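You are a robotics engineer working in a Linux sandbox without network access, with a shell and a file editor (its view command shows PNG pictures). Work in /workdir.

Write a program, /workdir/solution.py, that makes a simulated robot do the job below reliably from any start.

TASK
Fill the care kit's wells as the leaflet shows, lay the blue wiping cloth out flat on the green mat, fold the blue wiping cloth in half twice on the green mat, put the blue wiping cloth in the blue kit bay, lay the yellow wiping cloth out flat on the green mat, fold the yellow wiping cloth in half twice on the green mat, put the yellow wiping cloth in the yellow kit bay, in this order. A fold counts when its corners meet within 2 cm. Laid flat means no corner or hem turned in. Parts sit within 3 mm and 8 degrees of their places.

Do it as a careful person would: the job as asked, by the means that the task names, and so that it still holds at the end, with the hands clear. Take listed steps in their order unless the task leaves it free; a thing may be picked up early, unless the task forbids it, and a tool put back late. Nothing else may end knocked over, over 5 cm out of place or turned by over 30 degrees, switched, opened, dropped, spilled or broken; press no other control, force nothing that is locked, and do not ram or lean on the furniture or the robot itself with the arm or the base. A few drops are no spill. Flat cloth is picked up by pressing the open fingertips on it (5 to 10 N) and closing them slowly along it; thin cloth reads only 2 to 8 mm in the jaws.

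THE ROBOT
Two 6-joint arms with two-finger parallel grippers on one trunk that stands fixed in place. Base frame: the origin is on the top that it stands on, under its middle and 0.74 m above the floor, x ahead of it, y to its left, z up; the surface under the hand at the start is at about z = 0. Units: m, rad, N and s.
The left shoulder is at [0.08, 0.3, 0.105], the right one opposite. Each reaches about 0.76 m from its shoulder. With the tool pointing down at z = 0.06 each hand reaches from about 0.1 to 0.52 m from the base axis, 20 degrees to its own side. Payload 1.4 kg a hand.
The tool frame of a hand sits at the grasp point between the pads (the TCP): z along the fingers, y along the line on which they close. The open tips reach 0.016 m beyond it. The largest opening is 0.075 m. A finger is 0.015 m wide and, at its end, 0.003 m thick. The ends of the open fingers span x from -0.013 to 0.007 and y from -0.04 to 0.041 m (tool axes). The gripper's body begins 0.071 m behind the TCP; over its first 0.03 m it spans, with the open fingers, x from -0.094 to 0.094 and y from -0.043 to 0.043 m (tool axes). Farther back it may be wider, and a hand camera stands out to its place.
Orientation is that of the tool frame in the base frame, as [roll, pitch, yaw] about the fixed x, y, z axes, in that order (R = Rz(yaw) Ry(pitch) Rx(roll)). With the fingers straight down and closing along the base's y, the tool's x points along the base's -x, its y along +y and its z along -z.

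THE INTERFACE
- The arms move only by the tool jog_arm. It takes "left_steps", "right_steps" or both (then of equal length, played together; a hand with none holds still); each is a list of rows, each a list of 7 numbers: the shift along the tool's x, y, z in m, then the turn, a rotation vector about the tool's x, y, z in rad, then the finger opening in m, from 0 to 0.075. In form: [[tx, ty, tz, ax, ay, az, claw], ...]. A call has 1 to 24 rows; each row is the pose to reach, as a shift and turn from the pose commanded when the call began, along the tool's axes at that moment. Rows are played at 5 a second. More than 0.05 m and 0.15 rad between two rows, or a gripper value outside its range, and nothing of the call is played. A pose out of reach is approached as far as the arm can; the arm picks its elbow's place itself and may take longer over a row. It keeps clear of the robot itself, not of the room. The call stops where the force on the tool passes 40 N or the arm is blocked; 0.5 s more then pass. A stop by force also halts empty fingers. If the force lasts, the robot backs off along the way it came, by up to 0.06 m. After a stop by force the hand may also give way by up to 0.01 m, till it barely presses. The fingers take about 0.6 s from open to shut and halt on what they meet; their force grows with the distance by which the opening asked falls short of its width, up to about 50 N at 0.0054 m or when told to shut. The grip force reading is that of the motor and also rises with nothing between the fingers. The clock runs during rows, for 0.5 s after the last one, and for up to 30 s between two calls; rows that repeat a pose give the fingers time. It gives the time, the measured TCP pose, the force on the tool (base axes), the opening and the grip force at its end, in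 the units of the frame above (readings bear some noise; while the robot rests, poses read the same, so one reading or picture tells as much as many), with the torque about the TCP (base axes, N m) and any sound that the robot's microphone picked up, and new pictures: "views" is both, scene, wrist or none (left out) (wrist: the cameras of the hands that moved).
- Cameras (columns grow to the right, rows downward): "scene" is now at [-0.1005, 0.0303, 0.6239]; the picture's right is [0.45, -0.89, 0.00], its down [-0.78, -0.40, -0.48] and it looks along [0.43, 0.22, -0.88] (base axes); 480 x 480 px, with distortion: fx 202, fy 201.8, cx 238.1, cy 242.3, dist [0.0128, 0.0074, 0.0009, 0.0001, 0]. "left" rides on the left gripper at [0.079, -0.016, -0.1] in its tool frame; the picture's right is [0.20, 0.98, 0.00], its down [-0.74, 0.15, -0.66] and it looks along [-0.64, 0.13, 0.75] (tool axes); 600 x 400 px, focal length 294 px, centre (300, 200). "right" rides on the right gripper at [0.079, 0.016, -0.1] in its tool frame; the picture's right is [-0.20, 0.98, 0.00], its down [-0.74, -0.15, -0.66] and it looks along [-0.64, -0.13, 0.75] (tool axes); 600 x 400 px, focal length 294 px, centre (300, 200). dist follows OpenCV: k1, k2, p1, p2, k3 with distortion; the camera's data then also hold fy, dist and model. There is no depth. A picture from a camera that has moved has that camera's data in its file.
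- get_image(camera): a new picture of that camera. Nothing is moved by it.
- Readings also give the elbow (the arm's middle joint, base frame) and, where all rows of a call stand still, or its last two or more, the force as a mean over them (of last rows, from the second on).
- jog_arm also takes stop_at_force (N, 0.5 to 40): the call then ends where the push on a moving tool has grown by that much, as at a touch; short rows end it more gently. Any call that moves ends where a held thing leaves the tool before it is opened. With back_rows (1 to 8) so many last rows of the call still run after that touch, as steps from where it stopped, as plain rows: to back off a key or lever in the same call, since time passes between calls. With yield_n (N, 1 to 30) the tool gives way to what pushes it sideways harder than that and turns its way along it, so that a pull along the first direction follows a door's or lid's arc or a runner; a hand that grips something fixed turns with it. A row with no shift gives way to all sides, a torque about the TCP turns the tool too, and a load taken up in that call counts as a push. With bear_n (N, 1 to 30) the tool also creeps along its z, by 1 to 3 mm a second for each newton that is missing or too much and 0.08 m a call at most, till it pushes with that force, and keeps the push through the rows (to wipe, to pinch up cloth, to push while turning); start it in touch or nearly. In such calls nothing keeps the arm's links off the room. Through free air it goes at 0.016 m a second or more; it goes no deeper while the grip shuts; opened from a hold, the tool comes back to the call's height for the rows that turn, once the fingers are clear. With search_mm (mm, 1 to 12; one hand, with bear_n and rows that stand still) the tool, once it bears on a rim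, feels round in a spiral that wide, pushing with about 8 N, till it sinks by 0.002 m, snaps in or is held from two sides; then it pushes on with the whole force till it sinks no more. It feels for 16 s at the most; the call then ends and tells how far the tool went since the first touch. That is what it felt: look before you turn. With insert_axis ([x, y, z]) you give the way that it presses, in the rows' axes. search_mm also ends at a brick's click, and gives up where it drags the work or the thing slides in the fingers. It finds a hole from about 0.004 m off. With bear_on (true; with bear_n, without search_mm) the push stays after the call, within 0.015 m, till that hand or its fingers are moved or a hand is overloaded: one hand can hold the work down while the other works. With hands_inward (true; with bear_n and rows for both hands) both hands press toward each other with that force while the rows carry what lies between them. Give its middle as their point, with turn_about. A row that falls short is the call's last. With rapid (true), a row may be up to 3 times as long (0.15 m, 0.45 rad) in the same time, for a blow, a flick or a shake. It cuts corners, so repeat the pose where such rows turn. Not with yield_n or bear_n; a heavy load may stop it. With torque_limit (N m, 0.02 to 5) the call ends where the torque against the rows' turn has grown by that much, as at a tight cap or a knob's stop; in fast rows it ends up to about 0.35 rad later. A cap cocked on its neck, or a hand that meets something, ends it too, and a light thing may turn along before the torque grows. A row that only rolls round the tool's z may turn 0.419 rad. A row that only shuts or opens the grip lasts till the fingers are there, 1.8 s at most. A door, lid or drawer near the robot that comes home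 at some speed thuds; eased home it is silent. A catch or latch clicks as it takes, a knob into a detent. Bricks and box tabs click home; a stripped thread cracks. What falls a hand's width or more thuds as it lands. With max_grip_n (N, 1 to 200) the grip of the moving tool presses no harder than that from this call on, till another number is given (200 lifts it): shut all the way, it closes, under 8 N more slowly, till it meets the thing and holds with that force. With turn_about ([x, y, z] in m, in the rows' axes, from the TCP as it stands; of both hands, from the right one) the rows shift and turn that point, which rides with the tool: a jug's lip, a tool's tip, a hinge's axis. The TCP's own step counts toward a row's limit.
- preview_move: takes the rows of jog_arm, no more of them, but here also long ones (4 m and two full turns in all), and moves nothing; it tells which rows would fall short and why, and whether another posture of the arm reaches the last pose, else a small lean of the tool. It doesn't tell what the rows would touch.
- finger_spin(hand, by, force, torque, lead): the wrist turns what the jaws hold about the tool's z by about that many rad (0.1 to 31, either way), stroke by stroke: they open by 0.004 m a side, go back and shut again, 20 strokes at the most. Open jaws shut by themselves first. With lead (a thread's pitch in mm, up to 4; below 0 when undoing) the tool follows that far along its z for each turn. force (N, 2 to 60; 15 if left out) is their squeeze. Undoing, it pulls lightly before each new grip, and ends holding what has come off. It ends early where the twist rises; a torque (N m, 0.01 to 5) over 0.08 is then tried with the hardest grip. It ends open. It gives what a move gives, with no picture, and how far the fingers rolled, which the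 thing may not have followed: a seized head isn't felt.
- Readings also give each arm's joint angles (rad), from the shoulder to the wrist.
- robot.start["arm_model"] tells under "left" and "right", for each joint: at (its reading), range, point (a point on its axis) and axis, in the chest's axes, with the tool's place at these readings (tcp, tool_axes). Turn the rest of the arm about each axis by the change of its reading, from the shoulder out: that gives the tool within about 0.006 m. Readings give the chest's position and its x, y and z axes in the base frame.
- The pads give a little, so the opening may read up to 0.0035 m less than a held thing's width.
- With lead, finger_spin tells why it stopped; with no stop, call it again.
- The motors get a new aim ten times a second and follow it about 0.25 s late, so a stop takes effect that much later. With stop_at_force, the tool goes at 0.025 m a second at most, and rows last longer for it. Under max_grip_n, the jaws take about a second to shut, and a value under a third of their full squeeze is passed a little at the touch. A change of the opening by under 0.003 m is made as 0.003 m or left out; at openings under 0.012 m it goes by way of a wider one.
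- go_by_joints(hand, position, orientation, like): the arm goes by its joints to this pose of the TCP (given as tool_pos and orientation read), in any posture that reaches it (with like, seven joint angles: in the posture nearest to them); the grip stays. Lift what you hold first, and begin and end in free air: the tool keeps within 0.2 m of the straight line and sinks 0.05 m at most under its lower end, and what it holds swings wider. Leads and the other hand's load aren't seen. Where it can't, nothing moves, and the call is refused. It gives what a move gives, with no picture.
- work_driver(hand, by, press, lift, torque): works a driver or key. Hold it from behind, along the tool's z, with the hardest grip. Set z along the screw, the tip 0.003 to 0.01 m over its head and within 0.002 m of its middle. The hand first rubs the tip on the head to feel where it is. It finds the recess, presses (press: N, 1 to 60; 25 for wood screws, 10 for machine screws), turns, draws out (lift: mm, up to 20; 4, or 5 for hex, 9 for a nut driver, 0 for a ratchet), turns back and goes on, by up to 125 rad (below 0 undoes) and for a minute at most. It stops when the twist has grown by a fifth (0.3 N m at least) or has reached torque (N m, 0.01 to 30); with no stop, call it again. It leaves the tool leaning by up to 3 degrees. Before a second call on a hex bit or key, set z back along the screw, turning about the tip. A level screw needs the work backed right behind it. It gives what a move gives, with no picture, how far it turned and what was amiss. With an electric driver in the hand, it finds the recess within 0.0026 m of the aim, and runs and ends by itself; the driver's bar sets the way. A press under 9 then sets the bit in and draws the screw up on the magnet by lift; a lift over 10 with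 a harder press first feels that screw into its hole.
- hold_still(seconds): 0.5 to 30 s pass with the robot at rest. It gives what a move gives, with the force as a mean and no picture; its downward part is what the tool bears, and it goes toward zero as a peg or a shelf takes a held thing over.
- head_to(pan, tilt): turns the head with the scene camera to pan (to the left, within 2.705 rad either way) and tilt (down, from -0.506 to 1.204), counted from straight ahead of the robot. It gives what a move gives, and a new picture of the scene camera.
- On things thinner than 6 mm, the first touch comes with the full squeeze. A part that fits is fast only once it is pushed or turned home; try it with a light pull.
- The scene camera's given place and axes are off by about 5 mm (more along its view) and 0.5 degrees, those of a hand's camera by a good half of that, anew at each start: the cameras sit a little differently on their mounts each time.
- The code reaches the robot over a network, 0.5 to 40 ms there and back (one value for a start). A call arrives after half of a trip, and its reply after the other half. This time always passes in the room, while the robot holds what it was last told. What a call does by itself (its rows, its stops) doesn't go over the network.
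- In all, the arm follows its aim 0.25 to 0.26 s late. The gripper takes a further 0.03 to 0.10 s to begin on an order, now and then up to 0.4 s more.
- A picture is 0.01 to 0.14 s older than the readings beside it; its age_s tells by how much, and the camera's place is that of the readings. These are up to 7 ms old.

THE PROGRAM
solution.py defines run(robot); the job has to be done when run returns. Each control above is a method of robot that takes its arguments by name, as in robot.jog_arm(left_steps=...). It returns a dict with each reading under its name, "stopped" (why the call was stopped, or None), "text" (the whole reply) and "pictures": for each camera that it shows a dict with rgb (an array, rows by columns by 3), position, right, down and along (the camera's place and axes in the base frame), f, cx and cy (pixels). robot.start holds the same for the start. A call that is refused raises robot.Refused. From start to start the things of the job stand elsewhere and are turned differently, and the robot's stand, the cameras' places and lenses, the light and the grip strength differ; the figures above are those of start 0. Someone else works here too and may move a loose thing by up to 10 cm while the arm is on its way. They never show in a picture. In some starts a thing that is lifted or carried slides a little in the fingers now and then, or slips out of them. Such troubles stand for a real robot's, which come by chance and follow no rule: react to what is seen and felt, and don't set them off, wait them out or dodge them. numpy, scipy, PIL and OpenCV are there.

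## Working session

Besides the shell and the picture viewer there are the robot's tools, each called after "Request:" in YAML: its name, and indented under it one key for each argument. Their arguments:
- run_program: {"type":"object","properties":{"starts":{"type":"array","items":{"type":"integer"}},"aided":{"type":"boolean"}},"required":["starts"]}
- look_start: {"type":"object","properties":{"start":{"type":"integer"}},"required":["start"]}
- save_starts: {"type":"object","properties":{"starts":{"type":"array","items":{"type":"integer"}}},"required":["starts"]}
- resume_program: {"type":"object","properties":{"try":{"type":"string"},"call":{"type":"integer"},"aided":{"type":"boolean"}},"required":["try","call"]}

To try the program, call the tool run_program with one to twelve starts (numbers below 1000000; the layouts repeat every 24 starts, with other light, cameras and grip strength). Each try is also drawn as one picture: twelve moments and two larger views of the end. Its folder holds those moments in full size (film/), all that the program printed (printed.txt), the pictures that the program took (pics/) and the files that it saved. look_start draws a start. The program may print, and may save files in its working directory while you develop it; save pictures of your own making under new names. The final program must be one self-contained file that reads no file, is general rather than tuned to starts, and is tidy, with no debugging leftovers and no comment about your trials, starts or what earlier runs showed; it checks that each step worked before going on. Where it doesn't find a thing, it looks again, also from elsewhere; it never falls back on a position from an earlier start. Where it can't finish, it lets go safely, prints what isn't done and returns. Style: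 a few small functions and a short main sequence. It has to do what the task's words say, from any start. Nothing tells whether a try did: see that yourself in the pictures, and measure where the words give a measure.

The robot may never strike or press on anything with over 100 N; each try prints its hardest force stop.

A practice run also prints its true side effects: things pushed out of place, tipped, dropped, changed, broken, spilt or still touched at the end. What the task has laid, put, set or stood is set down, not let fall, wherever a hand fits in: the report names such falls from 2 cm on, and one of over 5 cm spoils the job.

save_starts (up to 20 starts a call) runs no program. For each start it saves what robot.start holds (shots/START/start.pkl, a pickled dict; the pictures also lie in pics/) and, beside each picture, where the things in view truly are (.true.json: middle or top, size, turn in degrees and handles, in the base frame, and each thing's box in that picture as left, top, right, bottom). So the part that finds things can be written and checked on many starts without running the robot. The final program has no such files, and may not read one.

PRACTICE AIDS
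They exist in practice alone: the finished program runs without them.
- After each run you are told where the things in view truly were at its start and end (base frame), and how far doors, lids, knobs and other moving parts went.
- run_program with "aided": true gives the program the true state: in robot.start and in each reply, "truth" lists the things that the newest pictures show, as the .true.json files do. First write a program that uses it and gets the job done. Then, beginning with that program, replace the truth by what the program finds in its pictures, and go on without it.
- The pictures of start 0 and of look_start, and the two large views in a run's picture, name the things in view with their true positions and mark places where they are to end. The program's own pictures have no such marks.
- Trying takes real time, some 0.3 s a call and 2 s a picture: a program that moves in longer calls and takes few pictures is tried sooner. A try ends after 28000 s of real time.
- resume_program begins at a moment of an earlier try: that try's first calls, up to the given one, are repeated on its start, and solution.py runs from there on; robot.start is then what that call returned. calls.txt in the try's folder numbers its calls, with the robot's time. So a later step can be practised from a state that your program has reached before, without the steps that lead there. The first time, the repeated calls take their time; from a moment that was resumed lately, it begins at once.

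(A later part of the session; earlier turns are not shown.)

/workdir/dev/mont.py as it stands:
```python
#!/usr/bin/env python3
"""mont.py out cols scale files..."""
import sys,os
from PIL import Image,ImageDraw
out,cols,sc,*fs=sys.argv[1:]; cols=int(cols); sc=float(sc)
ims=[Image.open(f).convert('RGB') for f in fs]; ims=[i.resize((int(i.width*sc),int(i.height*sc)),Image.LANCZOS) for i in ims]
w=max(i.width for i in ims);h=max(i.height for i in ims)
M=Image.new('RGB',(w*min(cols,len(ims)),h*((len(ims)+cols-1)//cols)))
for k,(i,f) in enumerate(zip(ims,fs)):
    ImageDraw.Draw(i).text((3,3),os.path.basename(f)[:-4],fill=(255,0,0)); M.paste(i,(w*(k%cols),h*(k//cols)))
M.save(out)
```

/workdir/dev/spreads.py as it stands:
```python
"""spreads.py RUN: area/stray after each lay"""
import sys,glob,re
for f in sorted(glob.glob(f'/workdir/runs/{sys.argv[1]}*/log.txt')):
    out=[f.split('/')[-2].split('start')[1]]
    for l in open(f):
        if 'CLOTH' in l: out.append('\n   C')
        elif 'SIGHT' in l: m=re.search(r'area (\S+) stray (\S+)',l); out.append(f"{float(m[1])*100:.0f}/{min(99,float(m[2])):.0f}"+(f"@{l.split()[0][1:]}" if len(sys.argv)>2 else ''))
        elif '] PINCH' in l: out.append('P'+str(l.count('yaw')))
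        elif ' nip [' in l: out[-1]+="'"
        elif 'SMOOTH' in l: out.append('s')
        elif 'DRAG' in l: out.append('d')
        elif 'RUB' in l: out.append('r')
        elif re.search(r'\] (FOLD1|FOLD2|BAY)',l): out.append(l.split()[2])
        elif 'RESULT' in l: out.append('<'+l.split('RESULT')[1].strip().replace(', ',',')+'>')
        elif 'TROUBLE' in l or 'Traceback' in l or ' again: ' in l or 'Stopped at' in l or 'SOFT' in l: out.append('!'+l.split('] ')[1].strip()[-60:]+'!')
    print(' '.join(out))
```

```bash
cd /workdir && cat dev/accepted.py dev/f2.py dev/bays.py | head -80; python3 dev/accepted.py 070 | head -60; python3 dev/bays.py 070 | head -50
```

```text
import re,glob,sys,numpy as np,os
run=sys.argv[1]; fs=[]
for f in sorted(glob.glob(f'runs/{run}_start*/log.txt')):
    L=open(f).read().split('\n'); last=None
    for a,b in zip(L,L[1:]):
        if 'SIGHT' in a: last=(a,b)
        if 'FOLD1' in a:
            a,b=last; n=int(a.split()[0][1:]); box=np.array(eval(re.search(r'(\[\[.*?\]\])',a).group(1))); t=re.search(r'truth (\[\[.*?\]\]) sides (\[.*?\]) open (\S+) top (\S+)',b)
            fs.append(os.path.dirname(f)+f'/top_{n:04d}.png')
            if t:
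                P=np.array(eval(t.group(1))); d=np.linalg.norm(P[:,None,:2]-box,axis=-1).min(1)
                print(f.split('/')[1],n,re.search(r'area \S+ stray \S+',a).group(0),'corner short',d.round().astype(int),'z',P[:,2],t.group(3),t.group(4),file=sys.stderr)
print(' '.join(fs))
import re,glob,os,sys
fs=[]
for f in sorted(glob.glob(f'runs/{sys.argv[1]}_start*/log.txt')):
    L=open(f).read().split('\n'); on=False
    for a in L:
        if 'FOLD2' in a: on=True; out=f.split('/')[1][9:]
        if on and 'ONE' in a: out+=' '+a.split('] ',2)[2]
        if on and ' nip ' in a: n=int(a.split()[0][1:])+1; fs.append(os.path.dirname(f)+f'/close_{n:04d}.png'); out+=f' @{n}'
        if on and 'release' in a: out+=' rel '+a.split(']] ')[-1]
        if on and 'SIGHT' in a: on=False; print(out,a.split('area')[1][:6])
os.system('python3 dev/mont.py tmp/a.png 6 0.95 '+' '.join(fs))
import re,glob,os,sys,numpy as np
fs=[]
for f in sorted(glob.glob(f'runs/{sys.argv[1]}_start*/log.txt')):
    L=open(f).read().split('\n'); on=False
    for a in L:
        if 'SIGHT' in a: m=re.search(r'(\[\[.*?\]\])',a); box=m and np.array(eval(m.group(1)))
        if 'BAY' in a: on=True
        if on and 'ONE' in a: one=a.split('off ')[1].split(' z')[0]+a.split(' w')[-1]
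        if on and 'release at' in a: at=np.array(eval(re.search(r'at (\[\[.*?\]\])',a).group(1))[0]); aim=np.array(eval(re.search(r'aim (\[\[.*?\]\])',a).group(1))[0]); w=a.split(']] ')[-1]
        m=re.search(r'\] bay (\[\[.*?\]\]).*top (\S+)',a)
        if on and m:
            on=False; P=np.array(eval(m.group(1))); c=np.array([412 if at[0]>300 else 218,555]); d=at[:2]-P[:,:2].mean(0)
            apex=box[(box@[-1,1]).argmax()]; e=apex-box.mean(0)
            print(f.split('/')[1][9:],'BY'[c[0]<300 and 1 or 0],'apex0',apex,'h0',round(np.degrees(np.arctan2(e[1],e[0]))),one,w,'hand',at[:2]-c,'lag',(at-aim)[:2],'corners',(P[:,:2].mean(0)-c).round(),'len',round(np.linalg.norm(d)),'head',round(np.degrees(np.arctan2(d[1],d[0]))),'z',np.sort(P[:,2]),m.group(2))
    fs+=sorted(glob.glob(os.path.dirname(f)+'/bay_*.png'))
os.system('python3 dev/mont.py tmp/a.png 6 1.15 '+' '.join(fs))
runs/070_start37/top_0610.png runs/070_start37/top_0908.png runs/070_start38/top_0331.png runs/070_start38/top_0691.png runs/070_start38/top_1066.png runs/070_start39/top_0584.png runs/070_start39/top_0766.png runs/070_start39/top_1050.png runs/070_start46/top_0396.png runs/070_start46/top_0508.png runs/070_start46/top_0794.png runs/070_start46/top_1048.png runs/070_start47/top_0606.png runs/070_start47/top_0894.png runs/070_start48/top_0334.png runs/070_start48/top_0612.png runs/070_start48/top_0973.png runs/070_start48/top_1241.png runs/070_start49/top_0320.png runs/070_start49/top_0571.png runs/070_start49/top_0797.png runs/070_start50/top_0395.png runs/070_start50/top_0839.png runs/070_start51/top_0368.png runs/070_start51/top_0630.png runs/070_start51/top_0862.png runs/070_start52/top_0512.png runs/070_start52/top_0872.png runs/070_start53/top_0580.png runs/070_start53/top_0809.png runs/070_start53/top_1215.png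 runs/070_start54/top_0355.png runs/070_start54/top_0610.png runs/070_start54/top_0882.png
37 B apex0 [334 231] h0 130 [0, -2] 0.0053 [0.003] hand [-51  55] lag [ 5 -3] corners [ 94. -34.] len 170 head 148 z [17 19 20 27] 0.043
37 Y apex0 [326 243] h0 134 [7, 5] 0.0042 [0.004] hand [-56  57] lag [ 1 -2] corners [ 68. -65.] len 174 head 135 z [ 5 11 16 17] 0.027
38 B apex0 [322 235] h0 132 [3, 2] 0.0049 [0.0047] hand [-70  65] lag [0 0] corners [ 27. -87.] len 180 head 123 z [11 15 17 23] 0.023
39 B apex0 [352 226] h0 129 [5, 5] 0.004 [0.0031] hand [-37  54] lag [ 3 -1] corners [ 86. -75.] len 179 head 134 z [ 5 11 12 17] 0.04
39 Y apex0 [344 228] h0 130 [3, 4] 0.0028 [0.0028] hand [-38  54] lag [ 1 -3] corners [ 60. -81.] len 167 head 126 z [ 7 10 16 19] 0.036
46 B apex0 [327 228] h0 133 [8, 6] 0.0044 [0.004] hand [-48  54] lag [ 6 -2] corners [ 67. -80.] len 177 head 131 z [ 5 10 10 14] 0.02
46 Y apex0 [333 224] h0 136 [2, 4] 0.0048 [0.0046] hand [-53  57] lag [0 0] corners [ 59. -59.] len 161 head 134 z [ 9 12 13 18] 0.035
47 B apex0 [340 235] h0 130 [6, 5] 0.0041 [0.0041] hand [-44  57] lag [ 7 -4] corners [ 79. -82.] len 185 head 132 z [11 13 14 16] 0.019
48 B apex0 [337 228] h0 131 [4, 3] 0.0048 [0.0048] hand [-59  63] lag [ 3 -1] corners [ 75. -50.] len 175 head 140 z [ 5  6  7 19] 0.025
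48 Y apex0 [324 235] h0 134 [3, 4] 0.0046 [0.0044] hand [-59  58] lag [ 3 -4] corners [ 82. -54.] len 181 head 141 z [ 5  6  7 21] 0.023
49 B apex0 [327 233] h0 133 [2, 0] 0.0037 [0.0037] hand [-62  60] lag [ 3 -3] corners [ 42. -80.] len 174 head 126 z [ 5  5  7 22] 0.025
49 Y apex0 [318 251] h0 133 [5, 7] 0.0054 [0.0048] hand [-64  56] lag [ 1 -6] corners [ 79. -46.] len 176 head 145 z [ 5 10 13 15] 0.034
50 B apex0 [326 225] h0 133 [6, 7] 0.0043 [0.0041] hand [-49  58] lag [ 5 -2] corners [ 97. -50.] len 182 head 143 z [ 5  6 23 26] 0.026
50 Y apex0 [328 231] h0 133 [-3, -2] 0.0029 [0.0021] hand [-54  57] lag [ 0 -2] corners [ 50. -85.] len 176 head 126 z [ 5 11 15 23] 0.035
51 B apex0 [327 228] h0 131 [4, 6] 0.0065 [0.003] hand [-65  61] lag [ 2 -2] corners [ 60. -61.] len 174 head 136 z [ 5  7 10 23] 0.024
51 Y apex0 [327 236] h0 132 [-4, -8] 0.0027 [0.0027] hand [-65  59] lag [ 1 -3] corners [ 66. -74.] len 187 head 135 z [ 5 12 15 18] 0.028
52 B apex0 [323 237] h0 127 [3, 3] 0.004 [0.0037] hand [-54  62] lag [ 5 -2] corners [ 76. -51.] len 173 head 139 z [ 9  9 14 15] 0.029
52 Y apex0 [328 226] h0 130 [0, 2] 0.0042 [0.0034] hand [-56  62] lag [ 2 -2] corners [ 49. -82.] len 178 head 126 z [ 5  7  7 12] 0.029
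53 B apex0 [338 242] h0 130 [-1, -5] 0.0035 [0.0019] hand [-57  63] lag [ 4 -4] corners [ 62. -78.] len 185 head 130 z [ 5 11 12 14] 0.039
54 B apex0 [316 232] h0 130 [8, 5] 0.0046 [0.0044] hand [-67  64] lag [ 3 -3] corners [ 68. -60.] len 183 head 137 z [ 7  9  9 13] 0.022
54 Y apex0 [315 258] h0 133 [-1, -4] 0.0026 [0.0024] hand [-69  64] lag [ 1 -1] corners [ 45. -76.] len 181 head 129 z [ 6 13 15 21] 0.026070_start37 610 area 1.01 stray 11.1 corner short [3 9 6 6] z [5 3 4 3] 1.0 0.012
070_start37 908 area 1.0 stray 5.2 corner short [ 4  6  4 11] z [11  9  3 19] 0.99 0.019
070_start38 331 area 1.0 stray 6.2 corner short [ 5  7 16  2] z [ 8  9 18 13] 0.99 0.018
070_start38 691 area 0.98 stray 7.1 corner short [13  6  4  2] z [ 9 13  6  3] 0.98 0.014
070_start38 1066 area 1.0 stray 6.1 corner short [4 4 1 4] z [3 8 3 3] 1.0 0.01
070_start39 584 area 1.01 stray 9.2 corner short [4 6 6 7] z [3 5 9 3] 0.99 0.01
070_start39 766 area 0.99 stray 9.0 corner short [ 7  7  8 11] z [13 12 13  3] 0.97 0.013
070_start39 1050 area 1.0 stray 6.2 corner short [4 4 4 6] z [ 3  4  7 13] 1.0 0.013
070_start46 396 area 1.01 stray 6.0 corner short [ 4 11 10  6] z [ 3 14  9  7] 0.99 0.014
070_start46 508 area 1.01 stray 8.5 corner short [4 6 6 7] z [12  3  3  9] 1.0 0.014
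070_start46 794 area 0.98 stray 9.4 corner short [8 6 3 5] z [ 3 13 13 12] 0.96 0.017
070_start46 1048 area 0.95 stray 10.0 corner short [ 6  4 13  7] z [8 3 8 3] 0.95 0.029
070_start47 606 area 1.0 stray 10.6 corner short [ 5 13  8  8] z [3 6 6 9] 0.98 0.018
070_start47 894 area 0.99 stray 7.5 corner short [ 3 13  5  5] z [ 3 18  9 10] 0.98 0.018
070_start48 334 area 1.01 stray 8.8 corner short [6 4 8 4] z [14  6  3  9] 0.99 0.014
070_start48 612 area 0.98 stray 6.4 corner short [15  7  2  4] z [3 6 5 3] 0.99 0.018
070_start48 973 area 0.99 stray 8.4 corner short [ 4  2  4 12] z [ 3  3 10  3] 0.99 0.011
070_start48 1241 area 1.0 stray 5.7 corner short [ 4  3  5 10] z [ 3  3 13  3] 1.0 0.013
070_start49 320 area 1.0 stray 5.2 corner short [2 4 3 4] z [11  5  3  3] 0.99 0.011
070_start49 571 area 0.98 stray 6.5 corner short [ 3  4 10  2] z [ 3  4 23  3] 0.98 0.023
070_start49 797 area 1.0 stray 5.4 corner short [6 6 0 3] z [5 7 3 3] 1.0 0.011
070_start50 395 area 1.0 stray 8.8 corner short [7 4 6 9] z [ 3  3  5 18] 0.99 0.018
070_start50 839 area 0.98 stray 10.0 corner short [ 8 16 14  5] z [ 3 11 14  3] 0.98 0.017
070_start51 368 area 1.0 stray 9.0 corner short [ 4  5  2 19] z [ 3  3 13 17] 0.99 0.017
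070_start51 630 area 0.99 stray 5.9 corner short [3 6 1 4] z [5 4 3 3] 1.0 0.01
070_start51 862 area 0.99 stray 8.6 corner short [4 4 4 4] z [ 3  3  3 13] 1.0 0.013
070_start52 512 area 1.01 stray 8.8 corner short [ 6  5  9 10] z [ 3 13 16  9] 0.99 0.016
070_start52 872 area 0.97 stray 10.2 corner short [14  9  7  2] z [3 6 3 3] 0.97 0.016
070_start53 580 area 1.01 stray 4.8 corner short [7 5 3 2] z [5 3 3 3] 1.0 0.008
070_start53 809 area 0.98 stray 7.1 corner short [8 7 3 7] z [ 4 12  6 12] 0.98 0.012
070_start53 1215 area 1.01 stray 6.9 corner short [3 5 6 4] z [3 3 3 3] 1.0 0.008
070_start54 355 area 0.99 stray 7.1 corner short [9 5 9 8] z [15  3 10 10] 0.98 0.017
070_start54 610 area 0.98 stray 7.0 corner short [3 4 7 6] z [ 3 10  3  3] 0.99 0.015
070_start54 882 area 0.98 stray 9.6 corner short [ 2 15  7  1] z [ 4  3 18  3] 0.98 0.018
```

```bash
cd /workdir; cat dev/log_cloth.py | head -120; python3 dev/spreads.py 070 | cut -c1-900 | head -60
```

```text
def _cloths():
    return _true('wiping cloth')
def _cl(near):
    c = min(_cloths(), key=lambda o: norm(np.array(o['centre'][:2]) - near[:2]))
    return c, apply(np.linalg.inv(_W()), np.array(c['own_corners']))
def _mm(P): return (np.array(P) * 1000).round().astype(int).tolist()
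def _rep(tag, near=(.33, .22)):
    if not _cloths(): return
    c, P = _cl(np.array(near)); print(tag, _mm(P), 'sides', _mm(norm(P - np.roll(P, -1, 0))), 'open', c['lies_open'], 'top', c['top_z'], {k: v for k, v in c.items() if k not in ('name', 'centre', 'corners', 'own_corners', 'lies_open', 'top_z')} or '')
    return P
def _top(view, pts=None):
    grid = np.stack(np.meshgrid(np.arange(.72, -.22, -.001), np.arange(.62, .02, -.001), [.004]), -1)[:, :, 0][..., [1, 0, 2]]
    return cv2.remap(view.rgb, view.project(grid).astype(np.float32), None, cv2.INTER_LINEAR).clip(0, 255).astype(np.uint8)
def _px(p): return (int(round((.72 - p[1]) * 1000)), int(round((.62 - p[0]) * 1000)))
def _save():
    c = _px(_S['mid']); im = cv2.getRectSubPix(_S['top'], (480, 440), (float(c[0]), float(c[1])))
    cv2.imwrite(_S['topname'], im[..., ::-1])
def _over(labels, rig, *a, **k):
    view = _S['cur']
    if _S.get('prev') is not None:
        hid = np.unpackbits(view.meta['hidden']).reshape(view.labels.shape) > 0; hid = ndimage.binary_dilation(hid, iterations=4)
        view.meta['merged'] = view.labels.astype(np.uint8).tobytes().__len__()
        v = View.__new__(View); v.__dict__.update(view.__dict__); v.rgb = np.where(hid[..., None], _S['prev'].rgb, view.rgb); _S['over'] = v
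_after(Rig, 'snap', lambda v, *a, **k: _S.update(prev=_S.get('cur'), cur=v))
_after(None, 'overlook', _over)
def _sight(o, rig, colour, *a, **k):
    box, stray = rectangle_of(o); _S.update(top=_top(_S['over']), mid=middle_of(o), topname=f"top_{_S['n']:04d}.png")
    print('SIGHT v', _S['over'].meta['k'], 'area', round(area_of(o) / SIDE ** 2, 2), 'stray', round(stray * 1000, 1), *((_mm(box[:, :2]), _mm(sides_of(box))) if stray < .03 else ()))
    P = _rep('  truth', _S['mid'])
    for p in o[::2]: cv2.circle(_S['top'], _px(p), 0, (255, 255, 255), -1)
    for c in corners_of(o): cv2.putText(_S['top'], f'{c.merit:.1f}', _px(c.point - .012 * c.inward + [-.005, .012, 0]), 0, .45, (0, 0, 0), 1)
    if P is not None:
        for i, p in enumerate(P): cv2.circle(_S['top'], _px(p), 2, (255, 0, 0), -1); cv2.putText(_S['top'], str(i), _px(p + [.004, -.004, 0]), 0, .45, (255, 0, 0), 1)
    _save()
_after(None, 'sight_cloth', _sight)
_pinch = pinch
def pinch(rig, pinches, *a, **k):
    for arm, w in pinches.items():
        t = tip_of(w.pose)
        if 'top' in _S: cv2.line(_S['top'], _px(t - .018 * w.inward), _px(t + .018 * w.inward), (255, 0, 255) if arm.side == 'left' else (255, 128, 0), 2); _save()
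    print('PINCH', [(arm.side, _mm(tip_of(w.pose)[:2]), 'yaw', round(np.degrees(heading(w.pose[:, 1]) - np.pi / 2)), 'tilt', round(np.degrees(np.arccos(min(1, -w.pose[2, 2])))), round(float(w.cost), 2)) for arm, w in pinches.items()])
    try: return _pinch(rig, pinches, *a, **k)
    finally: print('  widths', [arm.width for arm in pinches])
_release = release
def release(rig, outward, *a, **k):
    print('  release at', [_mm(tip_of(m.pose)) for m in outward], 'aim', [_mm(tip_of(m.aim)) for m in outward], [m.width for m in outward]); return _release(rig, outward, *a, **k)
def _spy(name, before=False):
    f = globals()[name]
    def g(rig, *a, **k):
        def shot(tag):
            for m in rig.arms:
                if tip_of(m.aim)[2] < .15: rig.snap(m)
            _rep(f'    {tag} {name}', (.33, .27))
        if before: shot('before')
        out = f(rig, *a, **k); shot('after'); return out
    globals()[name] = g
_after(None, 'nip', lambda o, rig, p: print('  nip', [(a.side, a.width) for a in p]))
def _close(rig, c, off=(-.1, -.13, .2)):
    rig.swing({rig.left: rig.viewpoint(rig.left, np.r_[c[:2], 0] + off, np.r_[c[:2], 0])}, {rig.left: OPEN}); v = rig.snap(rig.left)
    cv2.imwrite(f"close_{_S['n']:04d}.png", cv2.getRectSubPix(v.rgb, (340, 270), (300., 135.)).clip(0, 255).astype(np.uint8)[..., ::-1])
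def _var(first): return int(os.path.basename(os.getcwd())[:3]) - first
def _hem(o, view, colour, point, along, inward):
    if _S.get('hemview') is not view:
        c = point + .03 * inward + .015 * along; u = np.arange(.065, -.065, -.0005); G = c + u[:, None, None] * [1, 0, 0] + u[None, :, None] * [0, 1, 0]
        im = cv2.remap(view.rgb, view.project(G).astype(np.float32), None, cv2.INTER_CUBIC); med = np.median(im[110:150, 110:150], (0, 1))
        _S.update(hemview=view, hemim=((im - med) * 1.6 + med).clip(0, 255).astype(np.uint8).copy(), hemc=c)
        P = _rep('   truth', c)
        for i, p in enumerate(P if P is not None else []): cv2.circle(_S['hemim'], tuple(((c - p)[1::-1] / .0005 + 130).astype(int).tolist()), 2, [(255, 0, 0), (0, 0, 0), (255, 0, 255), (0, 255, 255)][i], -1)
    f = lambda p: tuple(((_S['hemc'] - p)[1::-1] / .0005 + 130).astype(int).tolist())
    for d, col in zip(o[::-1], ((255, 0, 0), (255, 255, 255))): cv2.line(_S['hemim'], f(point + d * inward), f(point + d * inward - .005 * along), col, 2)
    cv2.putText(_S['hemim'], str(_S['n']), (3, 14), 0, .5, (0, 0, 0), 1); cv2.imwrite(f"close_{_S['n']:04d}.png", _S['hemim'][..., ::-1]); print('   HEM', _mm(inward[:2] / 1000), _mm(o))
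_after(None, 'hem_depths', _hem)
_after(None, 'smooth', lambda o, rig, point, inward, *a, **k: print('  SMOOTH', _mm(point[:2]), a, k))
_after(None, 'drag', lambda o, rig, point, shift, *a: print('  DRAG', _mm(point[:2]), _mm(shift[:2])))
def _hand(rig, arm=None, zoom=2):
    arm = arm or rig.left; v = rig.snap(arm); v.pose = arm.camera(arm.errors); c = v.project(tip_of(arm.pose)) - (0, 10)
    cv2.imwrite(f"close_{_S['n']:04d}.png", cv2.resize(cv2.getRectSubPix(v.rgb, (int(330 / zoom), int(260 / zoom)), tuple(map(float, c))), None, fx=zoom, fy=zoom, interpolation=cv2.INTER_CUBIC).clip(0, 255).astype(np.uint8)[..., ::-1])
def _tips(a): return (apply(a.pose, [TIP + (0, a.width / 2, 0), TIP - (0, a.width / 2, 0)]))
_after(None, 'scrape', lambda o, rig, poses, *a: _S.setdefault('sq', []).append(_tips(rig.left)))
_after(None, 'come_down', lambda *a: _S.update(sq=[]))
def _nl(o, rig, way, *a):
    T = np.array(_S['sq']); d = (T - way.point) @ way.inward - way.depth; k = np.argsort(d[0]); print('  ONE', _mm(way.point[:2]), 'inner off', _mm(d[:, k[1]]), 'z out/in', (T[:, k, 2] * 1000).round(1).tolist(), 'w', rig.left.width)
_after(None, 'scrape_one_finger', _nl)
37 
   C 23/54 P2' 44/26 d 44/23 P2'' 93/16 P2' !Laying the cloth out again: the right hand holds no cloth.! 41/17 P2' 74/12 P2'' 100/17 P2' 100/15 s s s 100/16 s s s s 100/17 P2' 97/19 P2''' 97/17 P2' 99/21 P2''' 96/19 P2' 99/20 P2' 101/10 s 101/11 P1' FOLD1 P2' 48/11 <half [19,24] [20,31]> s s d 49/9 <half [1,8] [10,16]> FOLD2 P1' 26/10 <quarter 26 26> s s s 26/10 <quarter 19 20> BAY P1'' <bay 28 29> 
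   C 29/37 P2'' 57/99 d 53/64 P2' 75/18 P2' 99/13 s 100/5 P1' FOLD1 P2'' 48/9 <half [16,17] [16,17]> s d s 49/9 <half [7,15] [11,15]> FOLD2 P1' 25/5 <quarter 9 16> s s 25/6 <quarter 11 14> BAY P1' <bay 7 13>
38 
   C 23/25 P2' 44/17 d 41/18 P2' 82/17 P2'' 98/8 P2'' 99/8 s 100/6 P1' FOLD1 P2' 51/12 <half [3,11] [3,11]> s d s 51/10 <half [6,10] [6,10]> FOLD2 P1' 32/20 !Beginning the cloth again: the fold has not come out square.! 32/17 P2'' !Laying the cloth out again: the robot cut a move short.! 32/27 P2' 65/46 P2' 56/26 P2' 93/13 P2' 95/27 P2'' 96/8 P2'' 95/13 P2'' 96/8 P2' 98/11 s s 98/7 P1' FOLD1 P2' 50/9 <half [9,13] [13,19]> s s d 50/8 <half [7,12] [12,17]> FOLD2 P1' 26/5 <quarter 24 25> s s !g left the tool; the commanded pose is now the measured one.! 27/6 P2'' !th out again: the left hand does not reach [0.19 0.3  0.01].! 43/39 P2''' 67/10 P2' 97/7 P2'' 97/8 s s 97/12 s 97/11 P2' 96/9 s s 97/6 P2' 100/6 P1' FOLD1 P2' 50/15 <half [12,16] [15,21]> s s d 50/11 <half [5,12] [6,15]> FOLD2 P1' 26/7 <quarter 20 25> s s 26/6 <quarter 17 17> BAY P1' <bay 11 13> 
   C 29/37 P2' 45/31 d 41/35 P2' 88/35 P2' 98/8 s !1461 > smooth_out:1440 > _limit:1846 SystemError('time cap')!
39 
   C 24/54 P2' 44/19 d 44/20 P2' 87/22 P2' 100/16 s s 101/14 P2'' 95/13 P2' 100/11 P2' 99/19 s s 100/12 s s 100/11 P2' 95/18 P2'' 99/16 P2' 100/13 s s s 102/13 s 100/13 P2'' 98/9 P2' 100/13 s s 101/9 P1' FOLD1 P2' 51/13 <half [14,20] [14,25]> s s d 51/15 <half [4,10] [7,14]> FOLD2 P1' 33/21 !Beginning the cloth again: the fold has not come out square.! 32/18 P2' 59/32 P2''' 99/23 s s 99/9 P1' FOLD1 P2'' 49/12 <half [9,9] [10,16]> s d s d 48/11 <half [2,16] [7,17]> FOLD2 P1' 26/5 <quarter 33 33> s s 26/5 <quarter 22 22> BAY P1' <bay 22 23> 
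   C 29/39 P2' 49/51 d 49/49 P2' 82/16 P2'' 100/10 s s 100/6 P1' FOLD1 P2''' 50/6 <half [9,16] [9,22]> s d s d 50/7 <half [4,10] [4,11]> FOLD2 P1' 26/8 <quarter 22 25> s s 26/8 <quarter 16 18> BAY P1' <bay 15 18>
46 
   C 24/26 P2' 44/23 d 44/99 P2'' 81/40 P2' 98/11 s s s 100/11 s 100/12 P2'' 98/15 P2' 100/11 s s 101/6 P1' FOLD1 P2'' 49/19 !Beginning the cloth again: the fold has not come out square.! 49/20 P2' 99/14 P2' 100/12 s s 101/8 P1' FOLD1 P2' 51/9 <half [10,15] [13,21]> s d s 50/12 <half [12,14] [12,18]> FOLD2 P1' 26/10 <quarter 21 23> s s s 26/10 <quarter 15 15> BAY P1' <bay 11 13> 
   C 29/37 P2'' 46/99 d 42/59 P2' 83/24 P2'' 98/14 s s 98/9 P1' FOLD1 P2' 48/9 <half [8,28] [9,28]> s s d 50/9 <half [5,9] [5,11]> FOLD2 P1' 26/24 <quarter 17 19> s s s s !Beginning the cloth again: its corners would not meet.! 27/21 P2' 33/21 P2'' 67/18 P2'' 96/14 s 95/10 P1' FOLD1 P2' 48/7 <half [19,25] [26,28]> s s d 48/8 <half [9,15] [10,19]> FOLD2 P1' 25/6 <quarter 10 18> s s 25/5 <quarter 12 13> BAY P1' <bay 17 17>
47 !ing the hand brush again: it is no longer where it was seen.! 
   C 24/54 P2' 44/11 P2'' 71/17 P2''' 72/26 P2'' 83/24 P2'' 93/37 P2'' 97/17 P2' 96/15 P2''' 98/18 P2' 91/30 P2' 92/30 P2' 89/28 P2' 99/19 s s s 100/11 P1' FOLD1 P2' 52/11 <half [5,6] [14,18]> s d s d 51/15 <half [4,5] [6,11]> FOLD2 P1' 26/5 <quarter 22 25> s s s 26/4 <quarter 10 13> BAY P1' <bay 13 14> 
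   C 29/39 P2'' 57/36 P2' !Laying the cloth out again: the right hand holds no cloth.! 96/21 P2' 100/10 s 99/15 s 99/8 P1' FOLD1 P2' 47/7 <half [4,7] [7,10]> s d s d 48/11 <half [3,14] [4,14]> FOLD2 P1' 26/8 <quarter 16 18> s s s s !Beginning the cloth again: its corners would not meet.! 26/7 P2''' 27/30 P2' 36/21 P2' 32/19 P2''' !Laying the cloth out again: the right hand holds no cloth.! 36/19 P2''' !Laying the cloth out again: the left hand holds no cloth.! 35/15 P2' 61/13 P2' !oth:1636 > spread:1459 > _limit:1846 SystemError('time cap')!
48 
   C 24/27 P2'' 46/13 d 44/22 P2' 88/18 P2' 95/17 P2' 101/10 s 101/9 P1' FOLD1 P2' 51/8 <half [7,11] [7,15]> s d s d 51/5 <half [1,4] [2,11]> FOLD2 P1' 26/7 <quarter 10 22> s s 26/6 <quarter 9 16> BAY P1' <bay 10 16> 
   C 29/35 P2' 42/32 P2 !after the stop); the commanded pose is now the measured one.! 42/99 P2' 83/24 P2' 99/13 P2' 98/12 s 98/6 P1' FOLD1 P2' 50/13 <half [6,21] [11,28]> s d s 49/9 <half [4,20] [7,24]> FOLD2 P1' 25/5 <quarter 7 17> s s 25/5 <quarter 10 10> !Beginning the cloth again: FORCED.! 26/8 P2'' 63/58 P2' 80/20 P2' 95/20 P2' 97/18 P2' 99/16 P2'' 94/16 P2' 98/16 P2' 99/16 s s s 99/8 P1' FOLD1 P2' 50/8 <half [7,14] [11,19]> s s d 50/8 <half [7,11] [12,13]> FOLD2 P1' 33/25 !Beginning the cloth again: the fold has not come out square.! 33/19 P2'' 67/20 P2'' 95/16 P2' 99/11 s s 98/11 s 98/10 P2' 99/16 s 100/6 P1' FOLD1 P2' 50/10 <half [1,16] [4,24]> s s 50/6 <half [3,4] [4,11]> FOLD2 P1' 26/8 <quarter 29 35> s s 26/7 <quarter 13 19> BAY P1' <bay 13 19>
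49 
   C 23/23 P2' 44/13 d 45/12 P2''' 85/22 P2' 100/8 s 100/5 P1' FOLD1 P2' 51/10 <half [9,17] [17,22]> s d s d 51/9 <half [3,11] [4,23]> FOLD2 P1' 26/7 <quarter 25 32> s s s 27/9 <quarter 18 23> BAY P1' <bay 16 23> 
   C 29/39 P2'' 61/46 P2' 98/8 s 98/6 P1' FOLD1 P2'' 50/10 <half [15,17] [20,24]> s d s 51/8 <half [9,13] [10,13]> FOLD2 P1' 27/12 <quarter 22 31> s s 26/8 <quarter 19 19> !Beginning the cloth again: FORCED.! 27/8 P2'' 64/66 P2' 98/6 P2'' 100/5 P1' FOLD1 P2'' 51/7 <half [10,16] [11,19]> s d s 50/7 <half [8,13] [12,13]> FOLD2 P1' 26/6 <quarter 13 19> s s 26/6 <quarter 6 9> BAY P1' <bay 6 11>
50 
   C 23/47 P2' 43/99 d 43/29 P2' 72/40 P2' 79/20 P2' 97/26 P2'' 100/13 s 100/9 P1'' FOLD1 P2' 51/9 <half [8,10] [8,26]> s s d 52/7 <half [3,12] [3,16]> FOLD2 P1' 27/6 <quarter 20 25> s s 27/7 <quarter 14 16> BAY P1' <bay 16 27> 
   C 30/36 P2' !Laying the cloth out again: the robot cut a move short.! 44/78 P2'' 43/77 d 42/71 P2' 86/24 P2' 99/11 P2' 97/10 P2' 99/15 s s 99/14 s s 99/11 P2' 95/20 P2' 99/12 s s 98/10 P1' FOLD1 P2' 49/11 <half [1,15] [13,21]> s s d 49/8 <half [8,19] [12,19]> FOLD2 P1' 26/5 <quarter 23 32> s s 26/4 <quarter 10 21> BAY P1' <bay 25 31>
51 
   C 24/26 P2' 42/20 d 43/20 P2'' 95/11 s s 95/26 P2'' 97/13 P2' 100/12 s s 100/9 P1' FOLD1 P2' 51/7 <half [7,10] [7,16]> s d s 51/7 <half [6,15] [6,17]> FOLD2 P1' 26/6 <quarter 27 30> s s s 26/6 <quarter 16 19> BAY P1' <bay 12 21> 
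   C 30/36 P2' 45/55 d 43/43 P2' 72/17 P2' 99/10 s s 99/6 P1' FOLD1 P2' 49/5 <half [7,19] [19,21]> s s d 49/5 <half [6,8] [12,15]> FOLD2 P1' 26/5 <quarter 10 17> s s 26/5 <quarter 11 13> !Beginning the cloth again: FORCED.! 26/8 P2' 79/54 P2' 95/18 P2' 99/7 s 100/11 s 99/9 P1' FOLD1 P2' 45/9 <half [7,10] [12,15]> s d s d 49/6 <half [10,15] [15,16]> FOLD2 P1' 26/10 <quarter 20 29> s s s s 26/6 <quarter 14 16> BAY P1' <bay 27 30>
52 
   C 23/50 P2'' 45/44 d 39/46 P2'' 42/44 P2' !g left the tool; the commanded pose is now the measured one.! 40/36 P2' 54/63 d 48/45 P2'' 90/14 P2' 97/16 P2''' 101/13 s s s s 101/9 P1' FOLD1 P2'' 51/11 <half [5,13] [5,13]> s d s 50/8 <half [5,10] [5,11]> FOLD2 P1' 27/5 <quarter 16 20> s s s 27/5 <quarter 11 14> BAY P1' <bay 20 21> 
   C 29/36 P2'' 56/56 P2' 93/17 P2' 97/21 s s 96/18 s s s 96/17 P2' 96/15 s s s 97/10 P1' FOLD1 P2' 49/8 <half [11,25] [13,27]> s d s 49/10 <half [8,13] [9,18]> FOLD2 P1' 26/7 <quarter 13 29> s s 26/6 <quarter 9 10> BAY P1' <bay 11 12>
53 
   C 23/24 P2' 44/35 d 42/23 P2' 69/55 P2'' 92/28 P2''' !Laying the cloth out again: the right hand holds no cloth.! 93/21 P2'' 91/19 P2' 98/14 s s s 100/14 s 99/14 P2' 99/11 s 99/12 s 99/13 P2' 100/11 s 100/18 P2' 101/5 P1' FOLD1 P2''' 53/22 <half [1,33] [9,37]> s d s d 52/16 <half [6,26] [9,28]> FOLD2 P1' 29/14 !Beginning the cloth again: the fold has not come out square.! 29/14 P2' 29/12 P2' 39/19 P2' 53/11 P2' 98/9 s 98/7 P1' FOLD1 P2' 50/10 <half [9,10] [10,17]> s s d 50/9 <half [3,10] [3,10]> FOLD2 P1' 25/4 <quarter 28 37> s s s s !Beginning the cloth again: its corners would not meet.! 26/13 P2''' 25/20 P2' 46/34 d 42/33 P2' 47/14 d 48/16 P2'' 86/17 P2' 99/8 s 99/11 s 99/12 P2' 101/7 s 101/7 P1' FOLD1 P2'' 50/7 <half [9,21] [15,25]> s d s d 50/8 <half [3,18] [8,23]> FOLD2 P1'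 27/6 <quarter 13 14> s s 27/7 <quarter 15 16> BAY P1' <bay 18 18> 
   C !oth:1636 > spread:1459 > _limit:1846 SystemError('time cap')!
54 
   C 23/54 P2' 45/99 d 41/99 P2''' 76/47 P2'' 89/10 P2' 95/12 P2' 99/9 s s 99/7 P1' FOLD1 P2' 51/12 <half [9,11] [9,14]> s d s 50/7 <half [6,16] [6,17]> FOLD2 P1' 26/7 <quarter 17 22> s s 26/9 <quarter 16 17> BAY P1' <bay 14 15> 
   C 29/37 P2' 52/40 d 46/24 P2' 95/19 P2'' 99/7 s 98/7 P1' FOLD1 P2'' 48/15 <half [19,35] [21,38]> s d d s d 49/7 <half [7,28] [8,31]> FOLD2 P1' 25/10 <quarter 34 39> s s s s !Beginning the cloth again: its corners would not meet.! 27/25 P2' 30/27 P2'' 54/32 P2' 98/7 s 98/10 P1' FOLD1 P2' 50/7 <half [9,14] [16,16]> s d s 50/10 <half [5,9] [10,10]> FOLD2 P1' 26/7 <quarter 19 24> s s 26/6 <quarter 15 20> BAY P1' <bay 21 26>
```

```bash
cd /workdir && grep -h -i "lean" runs/070_start*/log.txt runs/069_start*/log.txt | cut -c1-600 | head; echo; grep -n "" runs/070_start50/log.txt | grep -E "^\S*\[5(3[5-9]|4[0-9]|5[0-5]) " | cut -c1-420 | head -30
```

```text
[11 17s] PLAN cleaner bottle [0.218  0.3909] [((50.0), (8.0)), ((80.0), (8.0))]
[11 17s] PLAN cleaner bottle [0.3458 0.3002] [((20.0), (6.0)), ((80.0), (6.0))]
[11 18s] PLAN cleaner bottle [0.2428 0.3327] [((30.0), (10.0)), ((70.0), (10.0))]
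[11 17s] PLAN cleaner bottle [0.2524 0.3169] [((20.0), (8.0)), ((80.0), (8.0))]
[17 24s] PLAN cleaner bottle [0.2251 0.3507] [((50.0), (12.0)), ((80.0), (12.0))]
[11 17s] PLAN cleaner bottle [0.193  0.3806] [((60.0), (6.0)), ((80.0), (6.0))]
[11 17s] PLAN cleaner bottle [0.2227 0.3379] [((40.0), (6.0)), ((80.0), (6.0))]
[11 17s] PLAN cleaner bottle [0.2072 0.3598] [((50.0), (8.0)), ((80.0), (8.0))]
[550 827s] REPLY jog_arm None ['right hand out of reach, approached as far as the arm can: row 5 (row 5: the arm would meet the other arm; short by 0.007 m and 0.052 rad)', 'the left forearm leant on something, up to 4 N']
[11 17s] PLAN cleaner bottle [0.1933 0.372 ] [((60.0), (6.0)), ((80.0), (6.0))]

233:[542 803s] SIGHT v 113 area 0.3 stray 36.4
234:[542 803s]   truth [[285, -99, 3], [189, -78, 1], [162, 82, 3], [50, -75, 3]] sides [99, 162, 193, 236] open 0.3 top 0.057 
235:[542 803s] PINCH [('left', [157, 73], 'yaw', -10, 'tilt', 1, 0.0), ('right', [208, -135], 'yaw', 22, 'tilt', 1, 0.0)]
236:[548 824s]   nip [('left', 0.002), ('right', 0.0015)]
237:[548 824s]   widths [0.002, 0.0015]
238:[550 827s] REPLY jog_arm None ['right hand out of reach, approached as far as the arm can: row 5 (row 5: the arm would meet the other arm; short by 0.007 m and 0.052 rad)', 'the left forearm leant on something, up to 4 N']
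239:[552 828s] Laying the cloth out again: the robot cut a move short.
240:[552 828s]   release at [[267, -78, 187]] aim [[267, -78, 187]] [0.0015]
```

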